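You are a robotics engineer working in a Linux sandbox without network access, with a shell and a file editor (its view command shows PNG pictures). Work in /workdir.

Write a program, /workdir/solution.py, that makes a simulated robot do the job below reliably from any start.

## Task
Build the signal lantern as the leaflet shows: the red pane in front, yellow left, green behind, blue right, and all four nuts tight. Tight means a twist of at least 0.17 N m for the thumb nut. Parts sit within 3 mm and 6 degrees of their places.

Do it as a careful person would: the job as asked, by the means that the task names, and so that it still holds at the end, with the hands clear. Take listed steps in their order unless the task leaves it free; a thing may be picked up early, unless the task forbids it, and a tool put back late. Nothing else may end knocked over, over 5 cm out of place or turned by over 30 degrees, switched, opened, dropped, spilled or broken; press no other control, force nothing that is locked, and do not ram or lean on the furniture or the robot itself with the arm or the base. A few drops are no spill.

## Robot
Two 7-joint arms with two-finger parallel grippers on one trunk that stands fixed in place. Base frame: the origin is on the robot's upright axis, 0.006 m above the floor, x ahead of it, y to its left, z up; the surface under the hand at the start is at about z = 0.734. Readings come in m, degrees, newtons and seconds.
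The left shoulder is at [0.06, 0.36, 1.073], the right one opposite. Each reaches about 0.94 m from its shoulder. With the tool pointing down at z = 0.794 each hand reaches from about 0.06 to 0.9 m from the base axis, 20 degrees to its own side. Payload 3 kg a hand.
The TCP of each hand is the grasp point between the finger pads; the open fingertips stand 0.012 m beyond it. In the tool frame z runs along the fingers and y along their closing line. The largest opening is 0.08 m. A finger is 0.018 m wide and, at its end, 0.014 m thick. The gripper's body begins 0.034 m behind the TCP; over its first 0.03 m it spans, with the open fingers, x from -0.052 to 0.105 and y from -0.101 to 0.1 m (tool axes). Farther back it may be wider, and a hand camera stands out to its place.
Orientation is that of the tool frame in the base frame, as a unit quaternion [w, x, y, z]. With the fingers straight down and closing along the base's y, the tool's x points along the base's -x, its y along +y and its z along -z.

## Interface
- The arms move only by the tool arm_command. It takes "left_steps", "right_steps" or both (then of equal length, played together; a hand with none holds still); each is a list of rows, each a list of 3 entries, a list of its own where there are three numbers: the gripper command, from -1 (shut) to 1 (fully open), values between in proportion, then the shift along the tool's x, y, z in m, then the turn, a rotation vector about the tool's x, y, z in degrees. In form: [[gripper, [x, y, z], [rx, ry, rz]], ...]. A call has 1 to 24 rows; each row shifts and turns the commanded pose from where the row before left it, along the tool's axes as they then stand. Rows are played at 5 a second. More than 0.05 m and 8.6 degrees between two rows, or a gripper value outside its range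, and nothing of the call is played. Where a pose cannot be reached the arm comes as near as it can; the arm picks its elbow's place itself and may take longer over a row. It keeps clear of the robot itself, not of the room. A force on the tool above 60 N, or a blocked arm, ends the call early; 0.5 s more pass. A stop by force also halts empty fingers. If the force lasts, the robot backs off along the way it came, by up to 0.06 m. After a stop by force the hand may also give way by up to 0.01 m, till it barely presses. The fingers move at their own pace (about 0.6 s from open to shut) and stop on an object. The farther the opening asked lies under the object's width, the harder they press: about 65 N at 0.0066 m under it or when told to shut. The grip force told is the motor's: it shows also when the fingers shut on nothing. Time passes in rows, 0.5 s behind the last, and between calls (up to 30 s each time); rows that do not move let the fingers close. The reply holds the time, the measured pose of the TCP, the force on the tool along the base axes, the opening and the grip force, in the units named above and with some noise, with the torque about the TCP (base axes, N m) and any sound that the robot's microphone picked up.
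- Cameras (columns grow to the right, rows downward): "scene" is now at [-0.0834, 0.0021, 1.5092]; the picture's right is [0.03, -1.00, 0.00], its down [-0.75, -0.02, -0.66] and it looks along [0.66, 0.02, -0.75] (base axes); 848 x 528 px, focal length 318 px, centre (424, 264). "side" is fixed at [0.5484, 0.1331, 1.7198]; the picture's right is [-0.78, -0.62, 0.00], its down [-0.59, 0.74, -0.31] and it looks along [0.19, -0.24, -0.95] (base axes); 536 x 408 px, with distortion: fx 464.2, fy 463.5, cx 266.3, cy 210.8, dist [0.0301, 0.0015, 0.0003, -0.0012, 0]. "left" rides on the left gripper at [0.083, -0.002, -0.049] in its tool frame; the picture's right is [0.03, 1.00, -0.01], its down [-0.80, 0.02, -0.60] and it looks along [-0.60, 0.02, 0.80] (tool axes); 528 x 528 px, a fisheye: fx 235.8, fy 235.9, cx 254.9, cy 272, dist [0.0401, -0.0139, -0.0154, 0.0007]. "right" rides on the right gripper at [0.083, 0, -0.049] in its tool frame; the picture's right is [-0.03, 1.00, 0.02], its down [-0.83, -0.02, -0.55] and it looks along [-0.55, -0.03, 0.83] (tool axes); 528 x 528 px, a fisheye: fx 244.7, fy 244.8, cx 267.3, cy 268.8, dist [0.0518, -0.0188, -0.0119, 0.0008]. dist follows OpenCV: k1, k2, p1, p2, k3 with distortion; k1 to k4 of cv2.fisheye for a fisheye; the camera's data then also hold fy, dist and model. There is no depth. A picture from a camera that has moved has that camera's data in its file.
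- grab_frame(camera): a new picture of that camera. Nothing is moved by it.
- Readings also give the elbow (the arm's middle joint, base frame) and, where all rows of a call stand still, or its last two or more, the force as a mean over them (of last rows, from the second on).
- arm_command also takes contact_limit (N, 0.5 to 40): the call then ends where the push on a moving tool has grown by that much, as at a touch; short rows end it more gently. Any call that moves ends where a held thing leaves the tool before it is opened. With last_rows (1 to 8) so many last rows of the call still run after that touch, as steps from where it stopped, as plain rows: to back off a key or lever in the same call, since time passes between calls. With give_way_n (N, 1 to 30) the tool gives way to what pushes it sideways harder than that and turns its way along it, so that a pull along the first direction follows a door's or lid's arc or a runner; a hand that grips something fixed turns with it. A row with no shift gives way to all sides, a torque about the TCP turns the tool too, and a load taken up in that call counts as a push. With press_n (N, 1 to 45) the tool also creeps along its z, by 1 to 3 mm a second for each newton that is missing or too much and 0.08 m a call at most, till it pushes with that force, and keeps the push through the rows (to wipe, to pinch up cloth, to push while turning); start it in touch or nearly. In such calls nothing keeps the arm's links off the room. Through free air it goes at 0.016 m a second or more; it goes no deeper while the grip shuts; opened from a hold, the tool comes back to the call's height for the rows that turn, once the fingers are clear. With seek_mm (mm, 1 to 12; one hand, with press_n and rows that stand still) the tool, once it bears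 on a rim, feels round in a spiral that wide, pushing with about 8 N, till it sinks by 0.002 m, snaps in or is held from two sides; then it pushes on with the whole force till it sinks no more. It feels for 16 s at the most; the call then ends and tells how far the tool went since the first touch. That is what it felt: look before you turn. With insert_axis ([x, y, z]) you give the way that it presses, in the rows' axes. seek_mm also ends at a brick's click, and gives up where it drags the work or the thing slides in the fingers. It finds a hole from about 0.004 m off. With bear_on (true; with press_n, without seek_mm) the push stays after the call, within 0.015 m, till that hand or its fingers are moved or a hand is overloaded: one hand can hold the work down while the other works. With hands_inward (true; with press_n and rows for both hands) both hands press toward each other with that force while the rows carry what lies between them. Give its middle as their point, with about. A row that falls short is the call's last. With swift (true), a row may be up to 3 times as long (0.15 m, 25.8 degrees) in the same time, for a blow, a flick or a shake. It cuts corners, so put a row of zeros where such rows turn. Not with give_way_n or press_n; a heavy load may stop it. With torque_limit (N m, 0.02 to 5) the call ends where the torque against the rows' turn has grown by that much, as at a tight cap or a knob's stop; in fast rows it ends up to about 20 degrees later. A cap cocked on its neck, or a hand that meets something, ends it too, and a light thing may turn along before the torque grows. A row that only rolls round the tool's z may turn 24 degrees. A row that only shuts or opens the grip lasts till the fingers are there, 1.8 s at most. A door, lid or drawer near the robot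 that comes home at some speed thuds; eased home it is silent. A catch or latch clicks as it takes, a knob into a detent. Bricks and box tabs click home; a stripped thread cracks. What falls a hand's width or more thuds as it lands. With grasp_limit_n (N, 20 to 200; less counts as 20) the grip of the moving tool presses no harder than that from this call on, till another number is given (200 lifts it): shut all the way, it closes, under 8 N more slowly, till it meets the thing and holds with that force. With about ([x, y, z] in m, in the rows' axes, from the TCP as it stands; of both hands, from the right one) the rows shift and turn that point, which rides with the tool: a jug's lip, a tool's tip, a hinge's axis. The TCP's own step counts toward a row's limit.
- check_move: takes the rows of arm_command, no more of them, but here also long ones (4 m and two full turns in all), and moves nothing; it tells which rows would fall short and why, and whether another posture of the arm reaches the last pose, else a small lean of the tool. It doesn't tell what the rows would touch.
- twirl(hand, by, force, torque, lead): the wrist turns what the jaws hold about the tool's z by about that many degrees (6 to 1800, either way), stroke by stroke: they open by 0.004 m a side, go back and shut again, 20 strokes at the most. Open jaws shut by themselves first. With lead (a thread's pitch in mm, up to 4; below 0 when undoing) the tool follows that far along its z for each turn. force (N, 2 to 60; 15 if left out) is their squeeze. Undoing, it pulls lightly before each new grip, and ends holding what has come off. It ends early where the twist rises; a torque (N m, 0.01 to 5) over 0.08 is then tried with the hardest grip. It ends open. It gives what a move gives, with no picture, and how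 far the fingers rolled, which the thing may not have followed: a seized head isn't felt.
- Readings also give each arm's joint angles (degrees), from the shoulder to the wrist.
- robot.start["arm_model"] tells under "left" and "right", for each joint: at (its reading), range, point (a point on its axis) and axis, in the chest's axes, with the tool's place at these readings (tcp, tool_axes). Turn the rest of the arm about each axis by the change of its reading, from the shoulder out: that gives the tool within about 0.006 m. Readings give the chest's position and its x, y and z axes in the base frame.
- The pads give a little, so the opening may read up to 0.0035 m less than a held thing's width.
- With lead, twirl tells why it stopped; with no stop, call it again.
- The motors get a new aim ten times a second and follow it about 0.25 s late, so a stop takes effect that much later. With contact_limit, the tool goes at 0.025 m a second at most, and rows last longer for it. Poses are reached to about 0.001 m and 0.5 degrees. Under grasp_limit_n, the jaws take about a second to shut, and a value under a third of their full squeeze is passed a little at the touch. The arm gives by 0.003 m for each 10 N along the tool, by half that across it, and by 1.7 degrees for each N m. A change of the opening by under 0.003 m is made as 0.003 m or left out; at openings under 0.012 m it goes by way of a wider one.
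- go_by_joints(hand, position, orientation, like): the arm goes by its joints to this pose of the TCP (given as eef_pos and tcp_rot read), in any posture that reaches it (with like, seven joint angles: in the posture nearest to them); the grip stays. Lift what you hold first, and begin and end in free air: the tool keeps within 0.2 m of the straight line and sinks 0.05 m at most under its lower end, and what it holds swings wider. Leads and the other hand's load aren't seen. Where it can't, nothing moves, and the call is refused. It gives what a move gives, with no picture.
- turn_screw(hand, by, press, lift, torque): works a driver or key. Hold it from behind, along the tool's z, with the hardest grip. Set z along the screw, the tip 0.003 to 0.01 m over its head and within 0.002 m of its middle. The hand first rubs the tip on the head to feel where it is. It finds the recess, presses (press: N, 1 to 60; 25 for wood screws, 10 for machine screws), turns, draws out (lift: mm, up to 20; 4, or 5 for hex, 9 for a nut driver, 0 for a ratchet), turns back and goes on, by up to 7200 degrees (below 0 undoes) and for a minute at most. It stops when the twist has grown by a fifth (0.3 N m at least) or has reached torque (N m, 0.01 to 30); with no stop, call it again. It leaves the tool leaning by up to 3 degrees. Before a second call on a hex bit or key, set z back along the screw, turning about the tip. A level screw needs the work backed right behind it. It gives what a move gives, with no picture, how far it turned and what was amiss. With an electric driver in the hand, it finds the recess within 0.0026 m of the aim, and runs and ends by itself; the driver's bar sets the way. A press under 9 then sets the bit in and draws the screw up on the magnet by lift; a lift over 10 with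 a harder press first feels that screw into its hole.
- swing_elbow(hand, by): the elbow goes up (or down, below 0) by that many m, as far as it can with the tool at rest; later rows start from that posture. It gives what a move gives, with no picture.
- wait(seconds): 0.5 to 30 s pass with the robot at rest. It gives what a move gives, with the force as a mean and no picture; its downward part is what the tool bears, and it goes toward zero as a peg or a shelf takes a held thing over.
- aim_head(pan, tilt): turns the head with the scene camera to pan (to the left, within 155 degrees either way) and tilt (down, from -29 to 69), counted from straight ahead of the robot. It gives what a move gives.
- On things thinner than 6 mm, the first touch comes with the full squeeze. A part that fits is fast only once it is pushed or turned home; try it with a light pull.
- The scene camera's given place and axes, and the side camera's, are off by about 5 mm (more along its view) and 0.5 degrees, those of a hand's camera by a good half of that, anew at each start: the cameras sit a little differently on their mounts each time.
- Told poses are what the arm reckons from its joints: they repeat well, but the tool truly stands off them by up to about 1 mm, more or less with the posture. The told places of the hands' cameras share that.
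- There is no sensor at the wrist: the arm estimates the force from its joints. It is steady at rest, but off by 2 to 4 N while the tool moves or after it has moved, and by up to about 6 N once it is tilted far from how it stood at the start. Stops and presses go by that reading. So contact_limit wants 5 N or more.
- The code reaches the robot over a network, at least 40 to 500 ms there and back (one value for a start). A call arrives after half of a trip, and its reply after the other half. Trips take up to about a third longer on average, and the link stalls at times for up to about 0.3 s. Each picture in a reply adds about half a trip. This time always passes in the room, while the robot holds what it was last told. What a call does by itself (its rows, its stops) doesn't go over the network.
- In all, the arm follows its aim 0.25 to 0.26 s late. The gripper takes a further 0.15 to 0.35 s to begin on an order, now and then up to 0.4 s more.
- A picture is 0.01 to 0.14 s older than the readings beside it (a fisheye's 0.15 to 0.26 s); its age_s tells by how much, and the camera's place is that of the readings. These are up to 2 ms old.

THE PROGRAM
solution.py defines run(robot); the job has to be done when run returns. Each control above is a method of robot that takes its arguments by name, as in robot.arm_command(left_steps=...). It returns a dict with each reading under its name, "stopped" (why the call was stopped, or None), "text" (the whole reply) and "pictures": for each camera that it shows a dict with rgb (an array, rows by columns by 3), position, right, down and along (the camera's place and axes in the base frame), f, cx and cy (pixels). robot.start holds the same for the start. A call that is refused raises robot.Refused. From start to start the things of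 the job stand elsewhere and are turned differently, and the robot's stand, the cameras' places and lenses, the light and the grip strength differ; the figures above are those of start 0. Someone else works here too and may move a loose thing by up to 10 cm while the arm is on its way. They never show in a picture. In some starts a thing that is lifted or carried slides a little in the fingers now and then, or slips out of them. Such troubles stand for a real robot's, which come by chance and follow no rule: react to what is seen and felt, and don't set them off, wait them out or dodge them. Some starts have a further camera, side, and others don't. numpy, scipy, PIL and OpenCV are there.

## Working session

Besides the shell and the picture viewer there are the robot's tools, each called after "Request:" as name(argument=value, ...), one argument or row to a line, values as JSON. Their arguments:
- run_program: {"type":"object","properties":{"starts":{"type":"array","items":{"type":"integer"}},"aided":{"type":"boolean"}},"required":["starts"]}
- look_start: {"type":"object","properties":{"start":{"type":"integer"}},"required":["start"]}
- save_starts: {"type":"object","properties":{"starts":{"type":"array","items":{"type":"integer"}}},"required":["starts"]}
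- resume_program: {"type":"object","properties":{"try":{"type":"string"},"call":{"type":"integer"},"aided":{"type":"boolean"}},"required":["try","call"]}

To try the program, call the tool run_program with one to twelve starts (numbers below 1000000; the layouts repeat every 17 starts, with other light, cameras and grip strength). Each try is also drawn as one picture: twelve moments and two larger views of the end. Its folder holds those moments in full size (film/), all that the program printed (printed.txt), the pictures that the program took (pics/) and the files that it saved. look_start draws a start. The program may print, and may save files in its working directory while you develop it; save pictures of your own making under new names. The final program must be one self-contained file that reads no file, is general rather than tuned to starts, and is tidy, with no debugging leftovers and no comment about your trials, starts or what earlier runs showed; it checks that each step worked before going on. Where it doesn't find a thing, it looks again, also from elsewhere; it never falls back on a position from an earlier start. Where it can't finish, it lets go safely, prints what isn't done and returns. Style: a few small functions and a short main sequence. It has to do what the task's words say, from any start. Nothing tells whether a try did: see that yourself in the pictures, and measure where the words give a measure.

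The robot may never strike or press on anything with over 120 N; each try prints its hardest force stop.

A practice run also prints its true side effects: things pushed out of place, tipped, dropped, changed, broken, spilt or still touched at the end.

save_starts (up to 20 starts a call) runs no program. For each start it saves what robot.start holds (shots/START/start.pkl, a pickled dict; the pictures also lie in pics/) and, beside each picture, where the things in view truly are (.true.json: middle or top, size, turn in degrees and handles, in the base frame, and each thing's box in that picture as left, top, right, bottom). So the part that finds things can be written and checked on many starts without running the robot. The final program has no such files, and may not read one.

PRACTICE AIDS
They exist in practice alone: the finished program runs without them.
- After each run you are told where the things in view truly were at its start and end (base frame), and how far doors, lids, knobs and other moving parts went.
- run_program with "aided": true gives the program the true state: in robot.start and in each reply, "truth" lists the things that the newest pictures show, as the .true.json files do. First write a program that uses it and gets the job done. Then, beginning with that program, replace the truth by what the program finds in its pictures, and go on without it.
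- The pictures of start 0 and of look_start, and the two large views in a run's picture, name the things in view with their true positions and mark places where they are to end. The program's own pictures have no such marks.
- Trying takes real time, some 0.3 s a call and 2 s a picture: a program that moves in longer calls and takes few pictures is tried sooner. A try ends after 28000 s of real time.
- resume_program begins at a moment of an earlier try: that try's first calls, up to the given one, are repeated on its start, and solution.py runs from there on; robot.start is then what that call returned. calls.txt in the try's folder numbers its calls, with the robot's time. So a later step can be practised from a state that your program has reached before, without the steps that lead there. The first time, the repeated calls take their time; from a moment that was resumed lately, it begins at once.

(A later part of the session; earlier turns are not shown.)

```bash
cd /workdir && cut -c1-220 runs/021_start7/printed.txt | head -60; ls; wc -l src/*.py
```

```text
{'name': 'yellow pane', 'centre': [0.713, -0.089, 0.732], 'size': [0.082, 0.003, 0.1], 'yaw': -115.0, 'tilt': 90, 'foot_top_z': [0.731, 0.734]}
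[ 0.001  0.001 -0.001]
[ 0.021  0.021 -0.001] None {'name': 'yellow pane', 'centre': [0.742, -0.064, 0.732], 'size': [0.082, 0.003, 0.1], 'yaw': -96.0, 'tilt': 90, 'foot_top_z': [0.731, 0.734]}
[-0.028  0.04  -0.001] None {'name': 'yellow pane', 'centre': [0.708, -0.054, 0.732], 'size': [0.082, 0.003, 0.1], 'yaw': -113.0, 'tilt': 90, 'foot_top_z': [0.731, 0.734]}
near (0.29, -0.35) 1 -24 hd -161 sp 0.45 n 12 right hand would fall short: row 5, 6, 7, 8, 9, 10, 11, 12 (row 5: joint 4 at its end (1 is at the shoulder); short by 0.02 m and 
near (0.29, -0.35) 1 0 hd -137 sp 0.46 n 11 right hand would fall short: row 5, 6, 7, 8, 9, 10, 11 (row 5: joint 4 at its end (1 is at the shoulder); short by 0.021 m and 11.
near (0.29, -0.35) 1 24 hd -113 sp 0.46 n 10 right hand would fall short: row 5, 6, 7, 8, 9, 10 (row 5: joint 4 at its end (1 is at the shoulder); short by 0.011 m and 5.0 deg
near (0.29, -0.35) -1 -24 hd 19 sp 0.45 n 9 right hand would fall short: row 3, 4, 5, 6, 7, 8, 9 (row 3: the arm would meet the robot's body; short by 0.014 m and 5.0 degrees
near (0.29, -0.35) -1 0 hd 43 sp 0.46 n 10 right hand would fall short: row 4, 5, 6, 7, 8, 9, 10 (row 4: the arm would meet the robot's body; short by 0.029 m and 13.0 degre
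near (0.29, -0.35) -1 24 hd 67 sp 0.46 n 11 right hand would fall short: row 4, 5, 6, 7, 8, 9, 10, 11 (row 4: joint 4, 5 at its end (1 is at the shoulder); short by 0.015 m a
near (0.29, -0.5) 1 -24 hd -128 sp 0.46 n 12 right hand would fall short: row 6, 7, 8, 9, 10, 11, 12 (row 6: joint 4 at its end (1 is at the shoulder); short by 0.007 m and 6.
near (0.29, -0.5) 1 0 hd -104 sp 0.44 n 11 right hand would fall short: row 7, 8, 9, 10, 11 (row 7: joint 4 at its end (1 is at the shoulder); short by 0.014 m and 11.0 degr
near (0.29, -0.5) 1 24 hd -80 sp 0.40 n 10 right hand would fall short: row 9, 10 (row 9: the arm would meet the robot's body; short by 0.026 m and 0.0 degrees; another post
near (0.29, -0.5) -1 -24 hd 52 sp 0.46 n 9 right hand would fall short: row 4, 5, 6, 7, 8, 9 (row 4: joint 4 at its end (1 is at the shoulder); short by 0.026 m and 15.0 deg
near (0.29, -0.5) -1 0 hd 76 sp 0.44 n 10 right hand would fall short: row 4, 5, 6, 7, 8, 9, 10 (row 4: the arm would meet the robot's body; short by 0.02 m and 13.0 degree
near (0.29, -0.5) -1 24 hd 100 sp 0.40 n 11 right hand would fall short: row 4, 5, 6, 7, 8, 9, 10, 11 (row 4: the arm would meet the robot's body; short by 0.017 m and 13.0 d
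near (0.29, -0.6) 1 -24 hd -113 sp 0.43 n 12 right hand would fall short: row 8, 9, 10, 11, 12 (row 8: joint 4 at its end (1 is at the shoulder); short by 0.004 m and 3.0 degr
near (0.29, -0.6) 1 0 hd -89 sp 0.39 n 11 every row is in reach
near (0.29, -0.6) 1 24 hd -65 sp 0.33 n 10 every row is in reach
near (0.29, -0.6) -1 -24 hd 67 sp 0.43 n 9 right hand would fall short: row 4, 5, 6, 7, 8, 9 (row 4: the arm would meet the robot's body; short by 0.029 m and 17.0 degrees; 
near (0.29, -0.6) -1 0 hd 91 sp 0.39 n 10 right hand would fall short: row 4, 5, 6, 7, 8, 9, 10 (row 4: the arm would meet the robot's body; short by 0.021 m and 14.0 degre
near (0.29, -0.6) -1 24 hd 115 sp 0.33 n 11 right hand would fall short: row 4, 5, 6, 7, 8, 9, 10, 11 (row 4: the arm would meet the robot's body; short by 0.005 m and 4.0 de
side (0.38, -0.72) 1 -24 hd -21 sp 0.10 n 9 every row is in reach
side (0.38, -0.72) 1 0 hd 3 sp 0.04 n 8 every row is in reach
side (0.38, -0.72) 1 24 hd 27 sp -0.00 n 7 right hand would fall short: row 4, 5, 6, 7 (row 4: the arm is stretched; short by 0.003 m and 1.0 degrees; no clear posture reach
side (0.38, -0.72) -1 -24 hd 159 sp 0.10 n 12 right hand would fall short: row 11, 12 (row 11: joint 2, 7 at its end (1 is at the shoulder); short by 0.022 m and 1.0 degrees; a
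side (0.38, -0.72) -1 0 hd -177 sp 0.04 n 15 every row is in reach
side (0.38, -0.72) -1 24 hd -153 sp -0.00 n 14 right hand would fall short: row 11, 12, 13, 14 (row 11: the arm is stretched; short by 0.01 m and 9.0 degrees; no clear posture r
side (0.48, -0.72) 1 -24 hd -28 sp 0.07 n 9 every row is in reach
side (0.48, -0.72) 1 0 hd -4 sp -0.01 n 8 right hand would fall short: row 6, 7, 8 (row 6: the arm is stretched; short by 0.09 m and 0.0 degrees; no clear posture reaches t
side (0.48, -0.72) 1 24 hd 20 sp -0.06 n 7 right hand would fall short: row 4, 5, 6, 7 (row 4: the arm is stretched; short by 0.035 m and 15.0 degrees; no clear posture reac
side (0.48, -0.72) -1 -24 hd 152 sp 0.07 n 12 right hand would fall short: row 11, 12 (row 11: joint 2, 7 at its end (1 is at the shoulder); short by 0.03 m and 0.0 degrees; an
side (0.48, -0.72) -1 0 hd 176 sp -0.01 n 13 right hand would fall short: row 11, 12, 13 (row 11: joint 7 at its end (1 is at the shoulder); short by 0.09 m and 0.0 degrees; n
side (0.48, -0.72) -1 24 hd -160 sp -0.06 n 14 right hand would fall short: row 9, 10, 11, 12, 13, 14 (row 9: the arm is stretched; short by 0.011 m and 9.0 degrees; no clear po
{'stopped': None, 'text': 'right hand would fall short: row 9, 10, 11, 12, 13, 14 (row 9: the arm is stretched; short by 0.011 m and 9.0 degrees; no clear posture reaches the last pose from here)', 'right hand would fall
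__pycache__
dev
mk.sh
pics
rs.sh
runs
shots
solution.py
src
start0
tools_truth.py
  105 src/10_geometry.py
  295 src/20_camera.py
  217 src/30_parts.py
  142 src/40_hand.py
  156 src/50_bench.py
  107 src/60_grips.py
  162 src/70_handling.py
  213 src/80_fitting.py
   89 src/90_main.py
 1486 total
```

```bash
cd /workdir && cat src/10_geometry.py src/20_camera.py
```

```text
import copy
import dataclasses
import functools
import itertools
import operator

import cv2
import numpy as np
from scipy import ndimage
from scipy.spatial import ConvexHull
from scipy.spatial.transform import Rotation

MM = 0.001
UP = np.array([0.0, 0.0, 1.0])
CORNERS = ((1, 1), (-1, 1), (-1, -1), (1, -1))
QUARTERS = (0, 90, 180, 270)
FIRST, LAST = operator.itemgetter(0), operator.itemgetter(-1)
GAMMA = 1.6
AREA = np.array([(0.28, -0.64), (0.96, 0.6)])  # the part of the table that is searched, x and y

# Colours, by the logarithms of green, red / green and blue / green, counted from the table's.
TINTS = {
    "table": lambda g, r, b: (g > -0.6) & (abs(r + 0.02) < 0.14) & (abs(b - 0.02) < 0.17),
    "dark": lambda g, r, b: (g < -0.4) & (b > 0.03) & (r > -0.05) & (r < 0.4),
    "white": lambda g, r, b: (g > -0.2) & (r > 0.05) & (r < 0.4) & (b > -0.12),
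    "brass": lambda g, r, b: (r - b > 0.35) & (b < -0.12) & (r > 0.05) & (r < 0.75),
    "wood": lambda g, r, b: (r > 0.22) & (r < 0.75) & (b < 0.05),
    "red": lambda g, r, b: r > 0.62,
    "yellow": lambda g, r, b: (b < -0.45) & (r > 0.1) & (r < 0.72),
    "green": lambda g, r, b: (r + b < -0.32) & (r < 0.08),
    "blue": lambda g, r, b: (b - r > 0.33) & (b > 0.35),
}


class Trouble(Exception):
    """A step has not worked."""


# ---------------------------------------------------------------- geometry

def turn(vector):
    """Rotation matrix of a rotation vector in degrees."""
    return cv2.Rodrigues(np.radians(np.asarray(vector, float)))[0]


def turn_of(matrix):
    return Rotation.from_matrix(matrix).as_rotvec(degrees=True)


def about_z(degrees):
    return turn([0, 0, degrees])


def yaw_of(matrix):
    return np.degrees(np.arctan2(matrix[1, 0], matrix[0, 0]))


def tilt_of(matrix):
    return np.degrees(np.arccos(np.clip(matrix[2, 2], -1, 1)))


def wrap(degrees, period=360):
    return (degrees + period / 2) % period - period / 2


def norm(v):
    return np.linalg.norm(v, axis=-1)


def unit(v):
    return v / (norm(v)[..., None] + 1e-12)


def pointing_down(yaw, pitch=0.0, lean=0.0):
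    """Tool axes with the fingers down and the hand's camera looking toward yaw."""
    return about_z(yaw) @ turn([lean, 0, 0]) @ turn([0, 180 - pitch, 0])


class Pose:
    """Axes R (as columns) and origin p."""

    def __init__(self, R=None, p=(0, 0, 0)):
        self.R = np.eye(3) if R is None else np.array(R, float)
        self.p = np.array(p, float)

    def __matmul__(self, other):
        return Pose(self.R @ other.R, self.R @ other.p + self.p)

    def inverse(self):
        return Pose(self.R.T, -self.R.T @ self.p)

    def outer(self, points):
        return np.asarray(points, float) @ self.R.T + self.p

    def inner(self, points):
        return (np.asarray(points, float) - self.p) @ self.R

    def moved(self, shift=(0, 0, 0), degrees=(0, 0, 0)):
        """Shifted along, and turned in place about, the outer axes."""
        return Pose(turn(degrees) @ self.R, self.p + shift)

    def raised(self, height):
        return Pose(self.R, self.p + height * UP)


# ---------------------------------------------------------------- pictures

class View:
    """A picture, its lens and the pose of its camera."""

    def __init__(self, picture):
        self.rgb = picture["rgb"].astype(np.float32)
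        self.focal = np.array([picture["f"], picture.get("fy", picture["f"])])
        self.centre = np.array([picture["cx"], picture["cy"]]) - 0.5
        self.fisheye = picture["dist"] if picture.get("model") == "fisheye" else None
        u, _, vt = np.linalg.svd(np.column_stack([picture[k] for k in ("right", "down", "along")]))
        self.told = self.pose = Pose(u @ vt, picture["position"])
        self.screens = []  # the hands, which hide what is behind them
        self.tones = np.log(cv2.GaussianBlur(self.rgb, (0, 0), 0.8) + 10)

    def corrected(self, error):
        other = copy.copy(self)
        other.pose = self.told @ error
        return other

    def shifted(self, shift):
        return self.corrected(self.told.inverse() @ self.pose.moved(shift))

    def pixels(self, points):
        c = self.pose.inner(points)
        if self.fisheye is None:
            gain = 1 / np.maximum(c[..., 2], 1e-6)
        else:
            radius = np.hypot(c[..., 0], c[..., 1]) + 1e-12
            angle = np.minimum(np.arctan2(radius, c[..., 2]), 1.3)
            gain = angle * np.polyval([*self.fisheye[::-1], 1], angle ** 2) / radius
        return self.centre + self.focal * c[..., :2] * gain[..., None]

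    def rays(self, pixels):
        xy = (np.asarray(pixels, float) - self.centre) / self.focal
        radius = norm(xy)
        angle = np.arctan(radius)
        if self.fisheye is not None:
            for _ in range(8):
                angle = radius / np.polyval([*self.fisheye[::-1], 1], np.minimum(angle, 1.3) ** 2)
        rays = np.concatenate([unit(xy) * np.sin(angle)[..., None], np.cos(angle)[..., None]], -1)
        return rays @ self.pose.R.T

    def on_level(self, pixels, z):
        rays = self.rays(pixels)
        return self.pose.p + rays * (z - self.pose.p[2]) / np.minimum(rays[..., 2:], -0.05)

    def colours(self, pixels, image=None, how=cv2.INTER_LINEAR):
        """The picture's values at a 2D array of pixel places."""
        image = self.rgb if image is None else image
        return cv2.remap(image, pixels.astype(np.float32), None, how, borderMode=cv2.BORDER_REPLICATE)

    def balance(self, level):
        """Counts the tones from the table's, so that light and white balance drop out."""
        pixels = np.stack(np.meshgrid(*(np.arange(0, n, 8) for n in self.rgb.shape[1::-1])), -1).reshape(-1, 2)
        points = self.on_level(pixels, level)
        on_table = np.all((points[:, :2] > AREA[0]) & (points[:, :2] < AREA[1]), axis=1) & self.shows(points)
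        tones = self.tones[pixels[on_table, 1], pixels[on_table, 0]]
        if len(tones) > 20:
            green = tones @ (-1, 1.5, -0.5)
            self.tones = self.tones - np.median(tones[green >= np.percentile(green, 25)], axis=0)

    def tinted(self, points, tint):
        """Whether the picture has that tint at a 2D array of points."""
        red, green, blue = np.moveaxis(self.colours(self.pixels(points), self.tones), -1, 0)
        return TINTS[tint](green, red - green, blue - green)

    def shows(self, points, things=()):
        """Which points lie in the picture and behind neither a hand nor one of the things."""
        pixels = self.pixels(points)
        good = np.all((pixels > 5) & (pixels < np.array(self.rgb.shape[1::-1]) - 6), axis=-1)
        if self.fisheye is not None:
            good &= norm(pixels - self.centre) < 0.47 * self.rgb.shape[0]
        for thing in [*things, *self.screens]:
            if good.any():
                good[good] = ~thing.hides(points[good], self.pose.p)
        return good


class Shape:
    """A model in mm: solids that hide what is behind them, and edges that show in a picture.

    An edge's tone is the way in which the logarithm of the colour changes toward its inner side.
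    Solids without a tone have no edges.
    """

    def __init__(self, spacing=2.0):
        self.spacing = spacing
        self.boxes, self.drums, self.flanks = [], [], []
        self.samples = np.zeros((0, 6, 3))  # place, direction, inward, tone and the two faces' normals

    def _add(self, *columns):
        self.samples = np.concatenate([self.samples, np.stack(np.broadcast_arrays(*columns), 1)])

    def _between(self, a, b):
        count = max(1, int(norm(b - a) / self.spacing + 0.37))
        return a + np.outer((np.arange(count) + 1) / (count + 1), b - a)

    def _round(self, radius):
        angle = np.linspace(0, 2 * np.pi, max(16, int(6.3 * radius / self.spacing)), endpoint=False)
        return np.column_stack([np.cos(angle), np.sin(angle), 0 * angle])

    def box(self, x, y, half_x, half_y, low, high, tone=None, along=(0, 1, 2), trim=0.0):
        middle, half = np.array([x, y, (low + high) / 2]), np.array([half_x, half_y, (high - low) / 2])
        self.boxes.append((middle - half, middle + half))
        for axis, (i, j) in itertools.product(along if tone is not None else (), CORNERS):
            way, first, second = np.roll(np.eye(3), -axis, 0) * [[1], [i], [j]]
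            centre, arm = middle + (first + second) * half, way * (half[axis] - trim)
            self._add(self._between(centre - arm, centre + arm), way, -first - second, tone, first, second)
        return self

    def drum(self, x, y, radius, low, high, tone=None, ends=(-1, 1)):
        self.drums.append((x, y, radius, low, high))
        if tone is not None:
            self.flanks.append((self._between(np.array([x, y, low]), np.array([x, y, high])), radius, tone))
            self.rims(x, y, radius, low, high, tone, ends)
        return self

    def rims(self, x, y, radius, low, high, tone, ends=(-1, 1), wall=1):
        """The rims of a drum or, with wall = -1, of a hole."""
        out = self._round(radius)
        for end in ends:
            places = np.array([x, y, high if end > 0 else low]) + radius * out
            self._add(places, np.cross(UP, out), -end * UP - wall * out, tone, end * UP, wall * out)
        return self

    def spot(self, radius, z, tone):
        """A round mark about the axis."""
        out = self._round(radius)
        self._add(z * UP + radius * out, np.cross(UP, out), -out, tone, UP, -UP)
        return self

    def border(self, a, b, inward, tone, turns=(0,)):
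        """A straight edge of a mark, repeated at those turns about z."""
        for R in map(about_z, turns):
            self._add(self._between(R @ a, R @ b), unit(R @ b - R @ a), R @ inward, tone, UP, -UP)
        return self

    def outline(self, eye):
        """Place, direction, inward and tone of the samples that are outlines or marks from eye."""
        facing = np.einsum("nfk,nk->nf", self.samples[:, 4:], eye - self.samples[:, 0]) > 0
        parts = [self.samples[facing[:, 0] != facing[:, 1], :4]]
        for axis, radius, tone in self.flanks:
            offset = (eye - axis[0])[:2]
            spread = np.arccos(min(1.0, radius / (norm(offset) + 1e-9)))
            for angle in np.arctan2(offset[1], offset[0]) + np.array([-spread, spread]):
                out = np.array([np.cos(angle), np.sin(angle), 0])
                parts.append(np.stack(np.broadcast_arrays(axis + radius * out, UP, -out, tone), 1))
        return np.concatenate(parts).transpose(1, 0, 2)

    def hides(self, points, eye, margin):
        """Which lines of sight from eye to the points pass through a solid grown by margin."""
        way = points - eye
        way[np.abs(way) < 1e-9] = 1e-9
        hidden = np.zeros(len(points), bool)
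        for low, high in np.array(self.boxes, float):
            a, b = (low - margin - eye) / way, (high + margin - eye) / way
            hidden |= np.maximum(np.minimum(a, b).max(1), 0) < np.minimum(np.maximum(a, b).min(1), 1)
        flat = (way[:, :2] ** 2).sum(1)
        for x, y, radius, low, high in self.drums:
            offset = eye[:2] - (x, y)
            middle = -(way[:, :2] @ offset) / flat
            half = np.sqrt(np.maximum(middle ** 2 - (offset @ offset - (radius + margin) ** 2) / flat, 0))
            a, b = (low - margin - eye[2]) / way[:, 2], (high + margin - eye[2]) / way[:, 2]
            enter = np.maximum(np.maximum(middle - half, np.minimum(a, b)), 0)
            hidden |= enter < np.minimum(np.minimum(middle + half, np.maximum(a, b)), 1)
        return hidden

    def distance(self, points):
        """From each point to the nearest solid."""
        gaps = [norm(np.maximum(np.maximum(low - points, points - high), 0))
                for low, high in np.array(self.boxes, float)]
        for x, y, radius, low, high in self.drums:
            across = np.maximum(norm(points[:, :2] - (x, y)) - radius, 0)
            gaps.append(np.hypot(across, np.maximum(np.maximum(low - points[:, 2], points[:, 2] - high), 0)))
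        return np.min(gaps, axis=0)

    def frame(self):
        """Points along all edges of the solids."""
        wires = Shape(6.0)
        for low, high in self.boxes:
            wires.box(*((low + high) / 2)[:2], *((high - low) / 2)[:2], low[2], high[2], STEEL, trim=-3)
        for drum in self.drums:
            wires.rims(*drum, STEEL)
        return wires.samples[:, 0]


class Thing:
    """A shape at a pose; size is the length in m of one model mm."""

    def __init__(self, name, shape, pose, size=MM):
        self.name, self.shape, self.pose, self.size = name, shape, pose, size

    def at(self, pose):
        return Thing(self.name, self.shape, pose, self.size)

    def point(self, local):
        return self.pose.outer(np.asarray(local, float) * self.size)

    def local(self, points):
        return self.pose.inner(points) / self.size

    def hides(self, points, eye, margin=0.8):
        return self.shape.hides(self.local(points), self.local(eye), margin)

    def distance(self, points):
        return self.shape.distance(self.local(points)) * self.size

    def gap(self, others):
        """The least distance to any of the other things."""
        own = self.point(self.shape.frame)
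        return min([min(other.distance(own).min(), self.distance(other.point(other.shape.frame)).min())
                    for other in others], default=1.0)


class Outline:
    """The samples of a thing's edges that a view can show, with their inward normals in the picture."""

    def __init__(self, view, thing, others):
        local, ways, inward, tone = thing.shape.outline(thing.local(view.pose.p))
        points = thing.point(local)
        pixels = view.pixels(points)
        along = view.pixels(thing.point(local + 0.1 * ways)) - pixels
        normal = unit(along[:, ::-1] * (1, -1))
        normal[((view.pixels(thing.point(local + 0.1 * inward)) - pixels) * normal).sum(1) < 0] *= -1
        length = norm(along) * 10 * thing.shape.spacing
        own = ~thing.hides(points, view.pose.p, -0.05) & (length > 0.2)
        keep = own & view.shows(points, others)
        self.local, self.pixels, self.normal, self.tone = local[keep], pixels[keep], normal[keep], tone[keep]
        self.share = np.minimum(length[keep] / 3, 1)
        self.visible = keep.sum() / max(own.sum(), 1)


class Edges(Outline):
    """Where the picture shows those edges, searched within reach pixels of the model's."""

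    def __init__(self, view, thing, others, reach):
        super().__init__(view, thing, others)
        self.offset, self.strength = self._search(view, reach) if len(self.local) else np.zeros((2, 0))
        self.found = self.pixels + self.offset[:, None] * self.normal
        self.weight = self.share * np.clip((self.strength - 3) / 15, 0, 1)

    def _search(self, view, reach):
        steps = np.arange(-reach - 3, reach + 3.1, 0.5)
        places = self.pixels[:, None] + steps[None, :, None] * self.normal[:, None]
        along = self.normal[:, None, ::-1] * (1, -1)
        profile = np.maximum(sum(view.colours(places + k * along, how=cv2.INTER_CUBIC) for k in (-1, 0, 1)) / 3, 0)
        change = ndimage.gaussian_filter1d(np.log(profile + 10), 1.5, axis=1, order=1)
        level = profile.mean(axis=(1, 2), keepdims=True) + 10
        light = level / GAMMA * (profile / level) ** GAMMA  # a lens blurs light, not grey values
        slope = 2 * norm(ndimage.gaussian_filter1d(light, 1.2, axis=1, order=1))
        peak = (slope >= np.roll(slope, 1, 1)) & (slope > np.roll(slope, -1, 1)) & (np.abs(steps) <= reach)
        peak &= (change * self.tone[:, None]).sum(2) >= 0
        best = np.argmax(peak * slope * np.exp(-(steps / reach) ** 2), axis=1).clip(1, len(steps) - 2)
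        rows = np.arange(len(best))
        before, top, after = (slope[rows, best + k] for k in (-1, 0, 1))
        between = 0.5 * (after - before) / np.maximum(2 * top - before - after, 1e-6)
        return steps[best] + 0.5 * between.clip(-1, 1), top * peak[rows, best]

    def misses(self, view, thing):
        return ((view.pixels(thing.point(self.local)) - self.found) * self.normal).sum(1)


def agreement(edges, within=1.0):
    """The part of the model's visible edges that the pictures bear out."""
    hit = sum((e.share * (e.strength > 6) * (np.abs(e.offset) < within)).sum() for e in edges)
    return hit / max(sum(e.share.sum() for e in edges), 5)


def fit(sightings, spread, reaches=(5, 3, 2, 1.5), start=None):
    """The numbers x for which the (view, thing, others) of sightings(x) match their pictures best.

    spread is how far each number is expected to lie from zero. Also gives the edges found.
    """
    spread = np.asarray(spread, float)
    x = np.zeros(len(spread)) if start is None else np.array(start, float)
    for reach in reaches:
        edges = [Edges(*sighting, reach) for sighting in sightings(x)]

        def misses(values):
            return np.concatenate([e.misses(*s[:2]) for e, s in zip(edges, sightings(values))])

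        now = misses(x)
        slopes = np.column_stack([(misses(x + 1e-3 * step) - now) / 1e-3 for step in np.diag(spread)])
        trust = np.concatenate([e.weight for e in edges])
        change = np.zeros(len(x))
        for width in np.geomspace(reach, 0.3 * reach, 8):
            weight = trust / (1 + ((now + slopes @ change) / width) ** 2) ** 2
            weighted = slopes.T * weight
            change = -np.linalg.solve(weighted @ slopes + np.eye(len(x)), weighted @ now + x / spread)
        x = x + change * spread
    return x, [Edges(*sighting, 2.5) for sighting in sightings(x)]
```

```bash
cd /workdir && cat src/30_parts.py
```

```text
# ---------------------------------------------------------------- the kit, in model mm

DARK, BRASS, WAX, WOOD, STEEL = np.array([(-0.3, -0.5, -0.2), (0.7, 0.3, -1), (1.6, -1, 0), (1, -0.8, -0.2), (0, 0, 0)])
PANES = {  # the side of the base, as x and y, and the tone
    "yellow": (-1, 0, (0.5, 0.5, -1)),
    "green": (0, 1, (-0.6, 1, -0.5)),
    "red": (0, -1, (1, -0.8, -0.2)),
    "blue": (1, 0, (-0.5, -0.5, 1)),
}
ORDER = ["candle", *["post"] * 4, *PANES, "roof", *["nut"] * 4]
TIGHT, PITCH = 0.17, 0.85 * MM  # of a nut: N m, and m for each turn
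PLATE, ROD, RACK_FLOOR = 63.5, 48.15, 6.0
PLATE_TOP, RING_TOP, POST_TOP, ROOF_TOP, THREAD_TOP, STUD_TOP = 15.1, 26.1, 116.6, 118.8, 124.0, 128.0


def circle(radius, z, count):
    angle = np.linspace(0, 2 * np.pi, count, endpoint=False)
    return np.column_stack([radius * np.cos(angle), radius * np.sin(angle), z + 0 * angle])


def base_shape():
    """The plate's edges are bevelled; the FRONT label lies toward -y."""
    shape = Shape(2.5).box(0, 0, PLATE, PLATE, 2.1, 12.9, DARK, (0, 1), 2)
    for i, j in CORNERS:
        shape.box(i * ROD, j * ROD, 3.7, 3.7, PLATE_TOP, 110, STEEL, (2,))
        shape.drum(i * ROD, j * ROD, 3.5, 110, 116).drum(i * ROD, j * ROD, 2.5, 116, STUD_TOP, STEEL, ())
    shape.drum(0, 0, 24.2, PLATE_TOP, 26).spot(24.2, RING_TOP, -DARK).spot(21.4, RING_TOP, DARK)
    for side in (-1, 1):
        shape.border((side * 27, -62, PLATE_TOP), (side * 27, -52.2, PLATE_TOP), (-side, 0, 0), -DARK)
    return shape.border((-27, -52.2, PLATE_TOP), (27, -52.2, PLATE_TOP), (0, -1, 0), -DARK)


def post_shape():
    shape = Shape().box(0, 0, 10.45, 10.45, 0, 101, BRASS)
    for side in (-1, 1):
        shape.border((10.45, side * 2.1, 0), (10.45, side * 2.1, 101), (0, -side, 0), DARK, QUARTERS)
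    return shape.border((4.05, -4.05, 101), (4.05, 4.05, 101), (-1, 0, 0), DARK, QUARTERS)


def roof_shape():
    """The loop on the chimney lies along x."""
    shape = Shape(2.0).box(0, 0, PLATE, PLATE, 0, 2, DARK, (0, 1), 1)
    shape.drum(0, 0, 36, 2, 8).drum(0, 0, 28, 8, 16).drum(0, 0, 20, 16, 41).drum(0, 0, 22.5, 40, 45)
    shape.drum(0, 0, 14, 45, 50).box(0, 0, 12, 2, 50, 72.3)
    for i, j in CORNERS:
        shape.rims(i * ROD, j * ROD, 3, 0, 2, DARK, wall=-1)
    return shape


@dataclasses.dataclass
class Kind:
    """How one sort of thing looks, is held and is fitted."""

    shape: Shape
    tint: str
    core: np.ndarray    # points that show the tint however the thing is turned about z
    repeat: int         # degrees after which its outline is the same; 0 if it is round
    same: int = 0       # degrees after which it suits its place again
    mark: tuple = None  # points and their tint, which tell like outlines apart
    floor: float = 0    # the height at which it stands when loose
    play: int = 0       # degrees by which it can lean there, about its x
    sides: tuple = (0,)  # shifts along its x at which it can be held, and at which its core is repeated
    hold: float = 0     # the height of the TCP over its foot
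    width: float = 0    # between the pads
    slant: int = 0      # how far the tool may be pitched against it for fitting
    places: list = ()   # x, y, z and yaw on the base
    entry: float = 0    # how far over its place it first meets the lantern
    push: float = 7     # newtons with which it is lowered into its place


KINDS = {
    "base": Kind(base_shape(), "dark", circle(40, PLATE_TOP, 8), 90, 360, hold=29, width=48.4, slant=8,
                 mark=([(x, -57.5, PLATE_TOP) for x in range(-24, 25, 3)], "white")),
    "roof": Kind(roof_shape(), "dark", circle(48, 2, 8), 90, 180, hold=43, width=43, slant=24,
                 mark=(circle(10.3, 0, 16)[:9, [0, 2, 1]] + (0, 0, 60.3), "brass"),
                 places=[(0, 0, POST_TOP, 0)], entry=STUD_TOP - POST_TOP),
    **{colour: Kind(Shape().box(0, 0, 40.35, 1.45, 0, 99, np.array(tone), (0, 2), 3), colour,
                    np.outer((70, 80, 90), UP), 180, 180, floor=RACK_FLOOR, play=6, sides=(0, -18, 18),
                    hold=90, width=3, slant=24, places=[(x * ROD, y * ROD, PLATE_TOP, 90 * x)], entry=POST_TOP - PLATE_TOP)
       for colour, (x, y, tone) in PANES.items()},
    "pane rack": Kind(Shape(3).box(0, 0, 107.7, 46.3, 0, 25, WOOD, (0, 1), 3), "wood", circle(12, 25, 6), 180),
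    "post rack": Kind(Shape(3).box(0, 0, 103.8, 27, 0, 23, WOOD, (0, 1), 3), "wood", circle(20, 23, 8), 180),
    "post": Kind(post_shape(), "brass", np.vstack([45 * UP, 65 * UP, circle(7, 80, 4), circle(7, 92, 4)]), 90, 90,
                 floor=RACK_FLOOR, hold=90, width=21, slant=40,
                 places=[(i * ROD, j * ROD, PLATE_TOP, 0) for i, j in CORNERS], entry=STUD_TOP - PLATE_TOP),
    "candle": Kind(Shape().drum(0, 0, 19.1, 0, 50.4, WAX), "white", circle(10, 50, 4), 0, hold=43, width=38.2, slant=24,
                   places=[(0, 0, PLATE_TOP, 0)], entry=RING_TOP - PLATE_TOP, push=18),
    "nut": Kind(Shape(1.0).drum(0, 0, 11.2, 3.9, 13.6, BRASS).drum(0, 0, 6, 0, 3.9).spot(2.7, 14.3, DARK), "brass",
                circle(7, 13, 6), 0, hold=15.5, width=22.3, slant=8,
                places=[(i * ROD, j * ROD, THREAD_TOP, 0) for i, j in CORNERS], entry=STUD_TOP - THREAD_TOP),
}


# ---------------------------------------------------------------- finding things

def grid(low, high, step, z):
    return np.stack(np.meshgrid(np.arange(low[0], high[0], step), np.arange(low[1], high[1], step), [z],
                                indexing="ij"), -1)[:, :, 0]


def nearest(views, point):
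    return sorted(views, key=lambda view: norm(view.pose.p[:2] - point[:2]))[:3]


def tint_share(views, points, tint, others=()):
    """For each row of points, the part of their sightings that has the tint."""
    seen = [view.shows(points, others) for view in views]
    hits = sum((view.tinted(points, tint) & shown).sum(-1) for view, shown in zip(views, seen))
    return hits / np.maximum(sum(shown.sum(-1) for shown in seen), 0.6 * points.shape[1])


def find_rim(views, level):
    """The lines that bound the table, as far as it is seen: rows of outward normal and offset."""
    points = grid((0.1, -0.8), (1.1, 0.8), 8 * MM, level)
    tinted = tint_share(views, points.reshape(-1, 1, 3), "table").reshape(points.shape[:2]) > 0.55
    patches = ndimage.label(ndimage.binary_opening(tinted))[0]
    if not patches.any():
        raise Trouble("the table is not to be seen")
    return ConvexHull(points[patches == 1 + np.argmax(np.bincount(patches.ravel())[1:]), :2]).equations


def brightening(view, points):
    """From -1 to 1: how clearly the picture gets brighter over each point, from the row before to the row after."""
    red, shown = view.colours(view.pixels(points), view.tones)[..., 0], view.shows(points)
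    return np.clip(np.gradient(red, axis=0) / 0.15, -1, 1) * shown


def find_leaflet(views, level):
    """The card that leans behind the parts, by its foot on the table and then by its two sides."""
    points = grid((0.72, -0.55), (1.05, 0.55), 4 * MM, level)
    votes = sum(brightening(view, points) * view.tinted(points - (0.008, 0, 0), "table")
                * view.tinted(points + (0.008, 0, 0), "white") for view in views)
    lines = []
    for R in map(about_z, np.arange(-30, 30, 0.5)):
        counts = np.bincount(np.rint(points @ R[:, 0] / (4 * MM)).astype(int).ravel(), votes.ravel())
        lines.append((counts.max(), Pose(R, R[:, 0] * counts.argmax() * 4 * MM + level * UP)))
    across = np.arange(-800, 800, 4)
    face = np.stack(np.meshgrid([0], across, np.arange(10, 220, 5), indexing="ij"), -1)[0] * MM
    cards = []
    for lean in range(5, 29):
        pose = max(lines, key=FIRST)[1] @ Pose(turn((0, lean, 0)))
        steps = sum(brightening(view, pose.outer(face)).mean(1) for view in views)
        sides = (steps[:, None] - steps) * (abs(across - across[:, None] - 445) < 70)
        right, left = across[list(np.unravel_index(sides.argmax(), sides.shape))]
        shape = Shape().box(20, (left + right) / 2, 20, (left - right) / 2 + 8, 0, 340)
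        cards.append((sides.max(), Thing("leaflet", shape, pose)))
    return max(cards, key=FIRST)[1]


def contrast(views, thing, shifts, others):
    """From 0 to 1 for each shift of the thing: how well its outline stands out in the pictures."""
    total, count = np.zeros(len(shifts)), 0.0
    for view in views:
        outline = Outline(view, thing, others)
        some = np.flatnonzero(outline.tone.any(1))
        if outline.visible < 0.3 or len(some) < 8:
            continue
        some = some[::1 + len(some) // 70]
        pixels = view.pixels(thing.point(outline.local[some]) + shifts[:, None])
        inner, outer = (view.colours(pixels + k * outline.normal[some], view.tones) for k in (1.5, -1.5))
        change = ((inner - outer) * outline.tone[some]).sum(-1)
        total += outline.visible * np.average(np.clip(change / 0.25, -0.5, 1), axis=1, weights=outline.share[some])
        count += outline.visible
    return total / max(count, 0.6)


def refine(thing, views, others, spread, reaches=(6, 4, 2.5, 1.5, 1.5)):
    """The thing moved along and about its own axes to where the pictures show it, and how well they bear it out."""
    def moved(x):
        return thing.at(thing.pose @ Pose(turn(x[3:]), x[:3] * MM))

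    x, edges = fit(lambda x: [(view, moved(x), others) for view in views], np.maximum(spread, 0.01), reaches)
    return moved(x), agreement(edges)


def rated(thing, views, others):
    """A score from 0 to 1 for how much the pictures look like the thing, and the thing refined but not leaning."""
    kind = KINDS[thing.name]
    starts = [thing.at(thing.pose @ Pose(turn((lean, 0, 0)))) for lean in {0, -kind.play, kind.play}]
    seen, borne_out = max((refine(start, views, others, (4, 4, 0, kind.play / 3, 0, 5)) for start in starts), key=LAST)
    tint = tint_share(views, np.vstack([seen.point(kind.core + (x, 0, 0)) for x in kind.sides])[None], kind.tint, others)
    score = (contrast(views, seen, np.zeros((1, 3)), others)[0] + 2 * borne_out + tint[0]) / 4
    return score, seen.at(Pose(about_z(yaw_of(seen.pose.R @ thing.pose.R.T)) @ thing.pose.R, seen.pose.p))


def faced(thing, views):
    """The thing turned so that its mark lies where the pictures show it, and by how much that wins."""
    points, tint = KINDS[thing.name].mark
    turned = [thing.at(thing.pose @ Pose(about_z(90 * k))) for k in range(4)]
    shares = tint_share(views, np.array([t.point(points) for t in turned]), tint)
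    return turned[np.argmax(shares)], np.diff(np.sort(shares)[[1, 3]])[0]


def search(model, views, others, low, high, repeat, tile=0.03):
    """The likeliest poses of the model, turned about z and shifted into a rectangle, best first."""
    kind = KINDS[model.name]
    spots, core = grid(low, high, 2.5 * MM, 0), model.point(kind.core)
    hits = sum(view.tinted(spots + point, kind.tint).astype(int) for view in views for point in core[::2])
    spots = spots[hits >= 2]
    if not len(spots):
        return []
    shares = np.concatenate([tint_share(views, some[:, None] + core, kind.tint, others)
                             for some in np.array_split(spots, 1 + len(spots) // 20000)])
    spots = spots[shares >= max(0.3, 0.6 * shares.max())]
    tiles = np.floor(spots[:, :2] / tile) @ (1000, 1)
    found = []
    for number in np.unique(tiles):
        some = spots[tiles == number]
        middle = some.mean(0)
        near = nearest(views, middle)
        things = [model.at(Pose(about_z(yaw), middle) @ model.pose) for yaw in np.arange(0, repeat or 1, 5)]
        scores = np.array([contrast(near, thing, some - middle, others) for thing in things])
        which, where = np.unravel_index(np.argmax(scores), scores.shape)
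        found.append((scores.max(), things[which].at(things[which].pose.moved(some[where] - middle)), near))
    return sorted(found, key=lambda entry: -entry[0])
```

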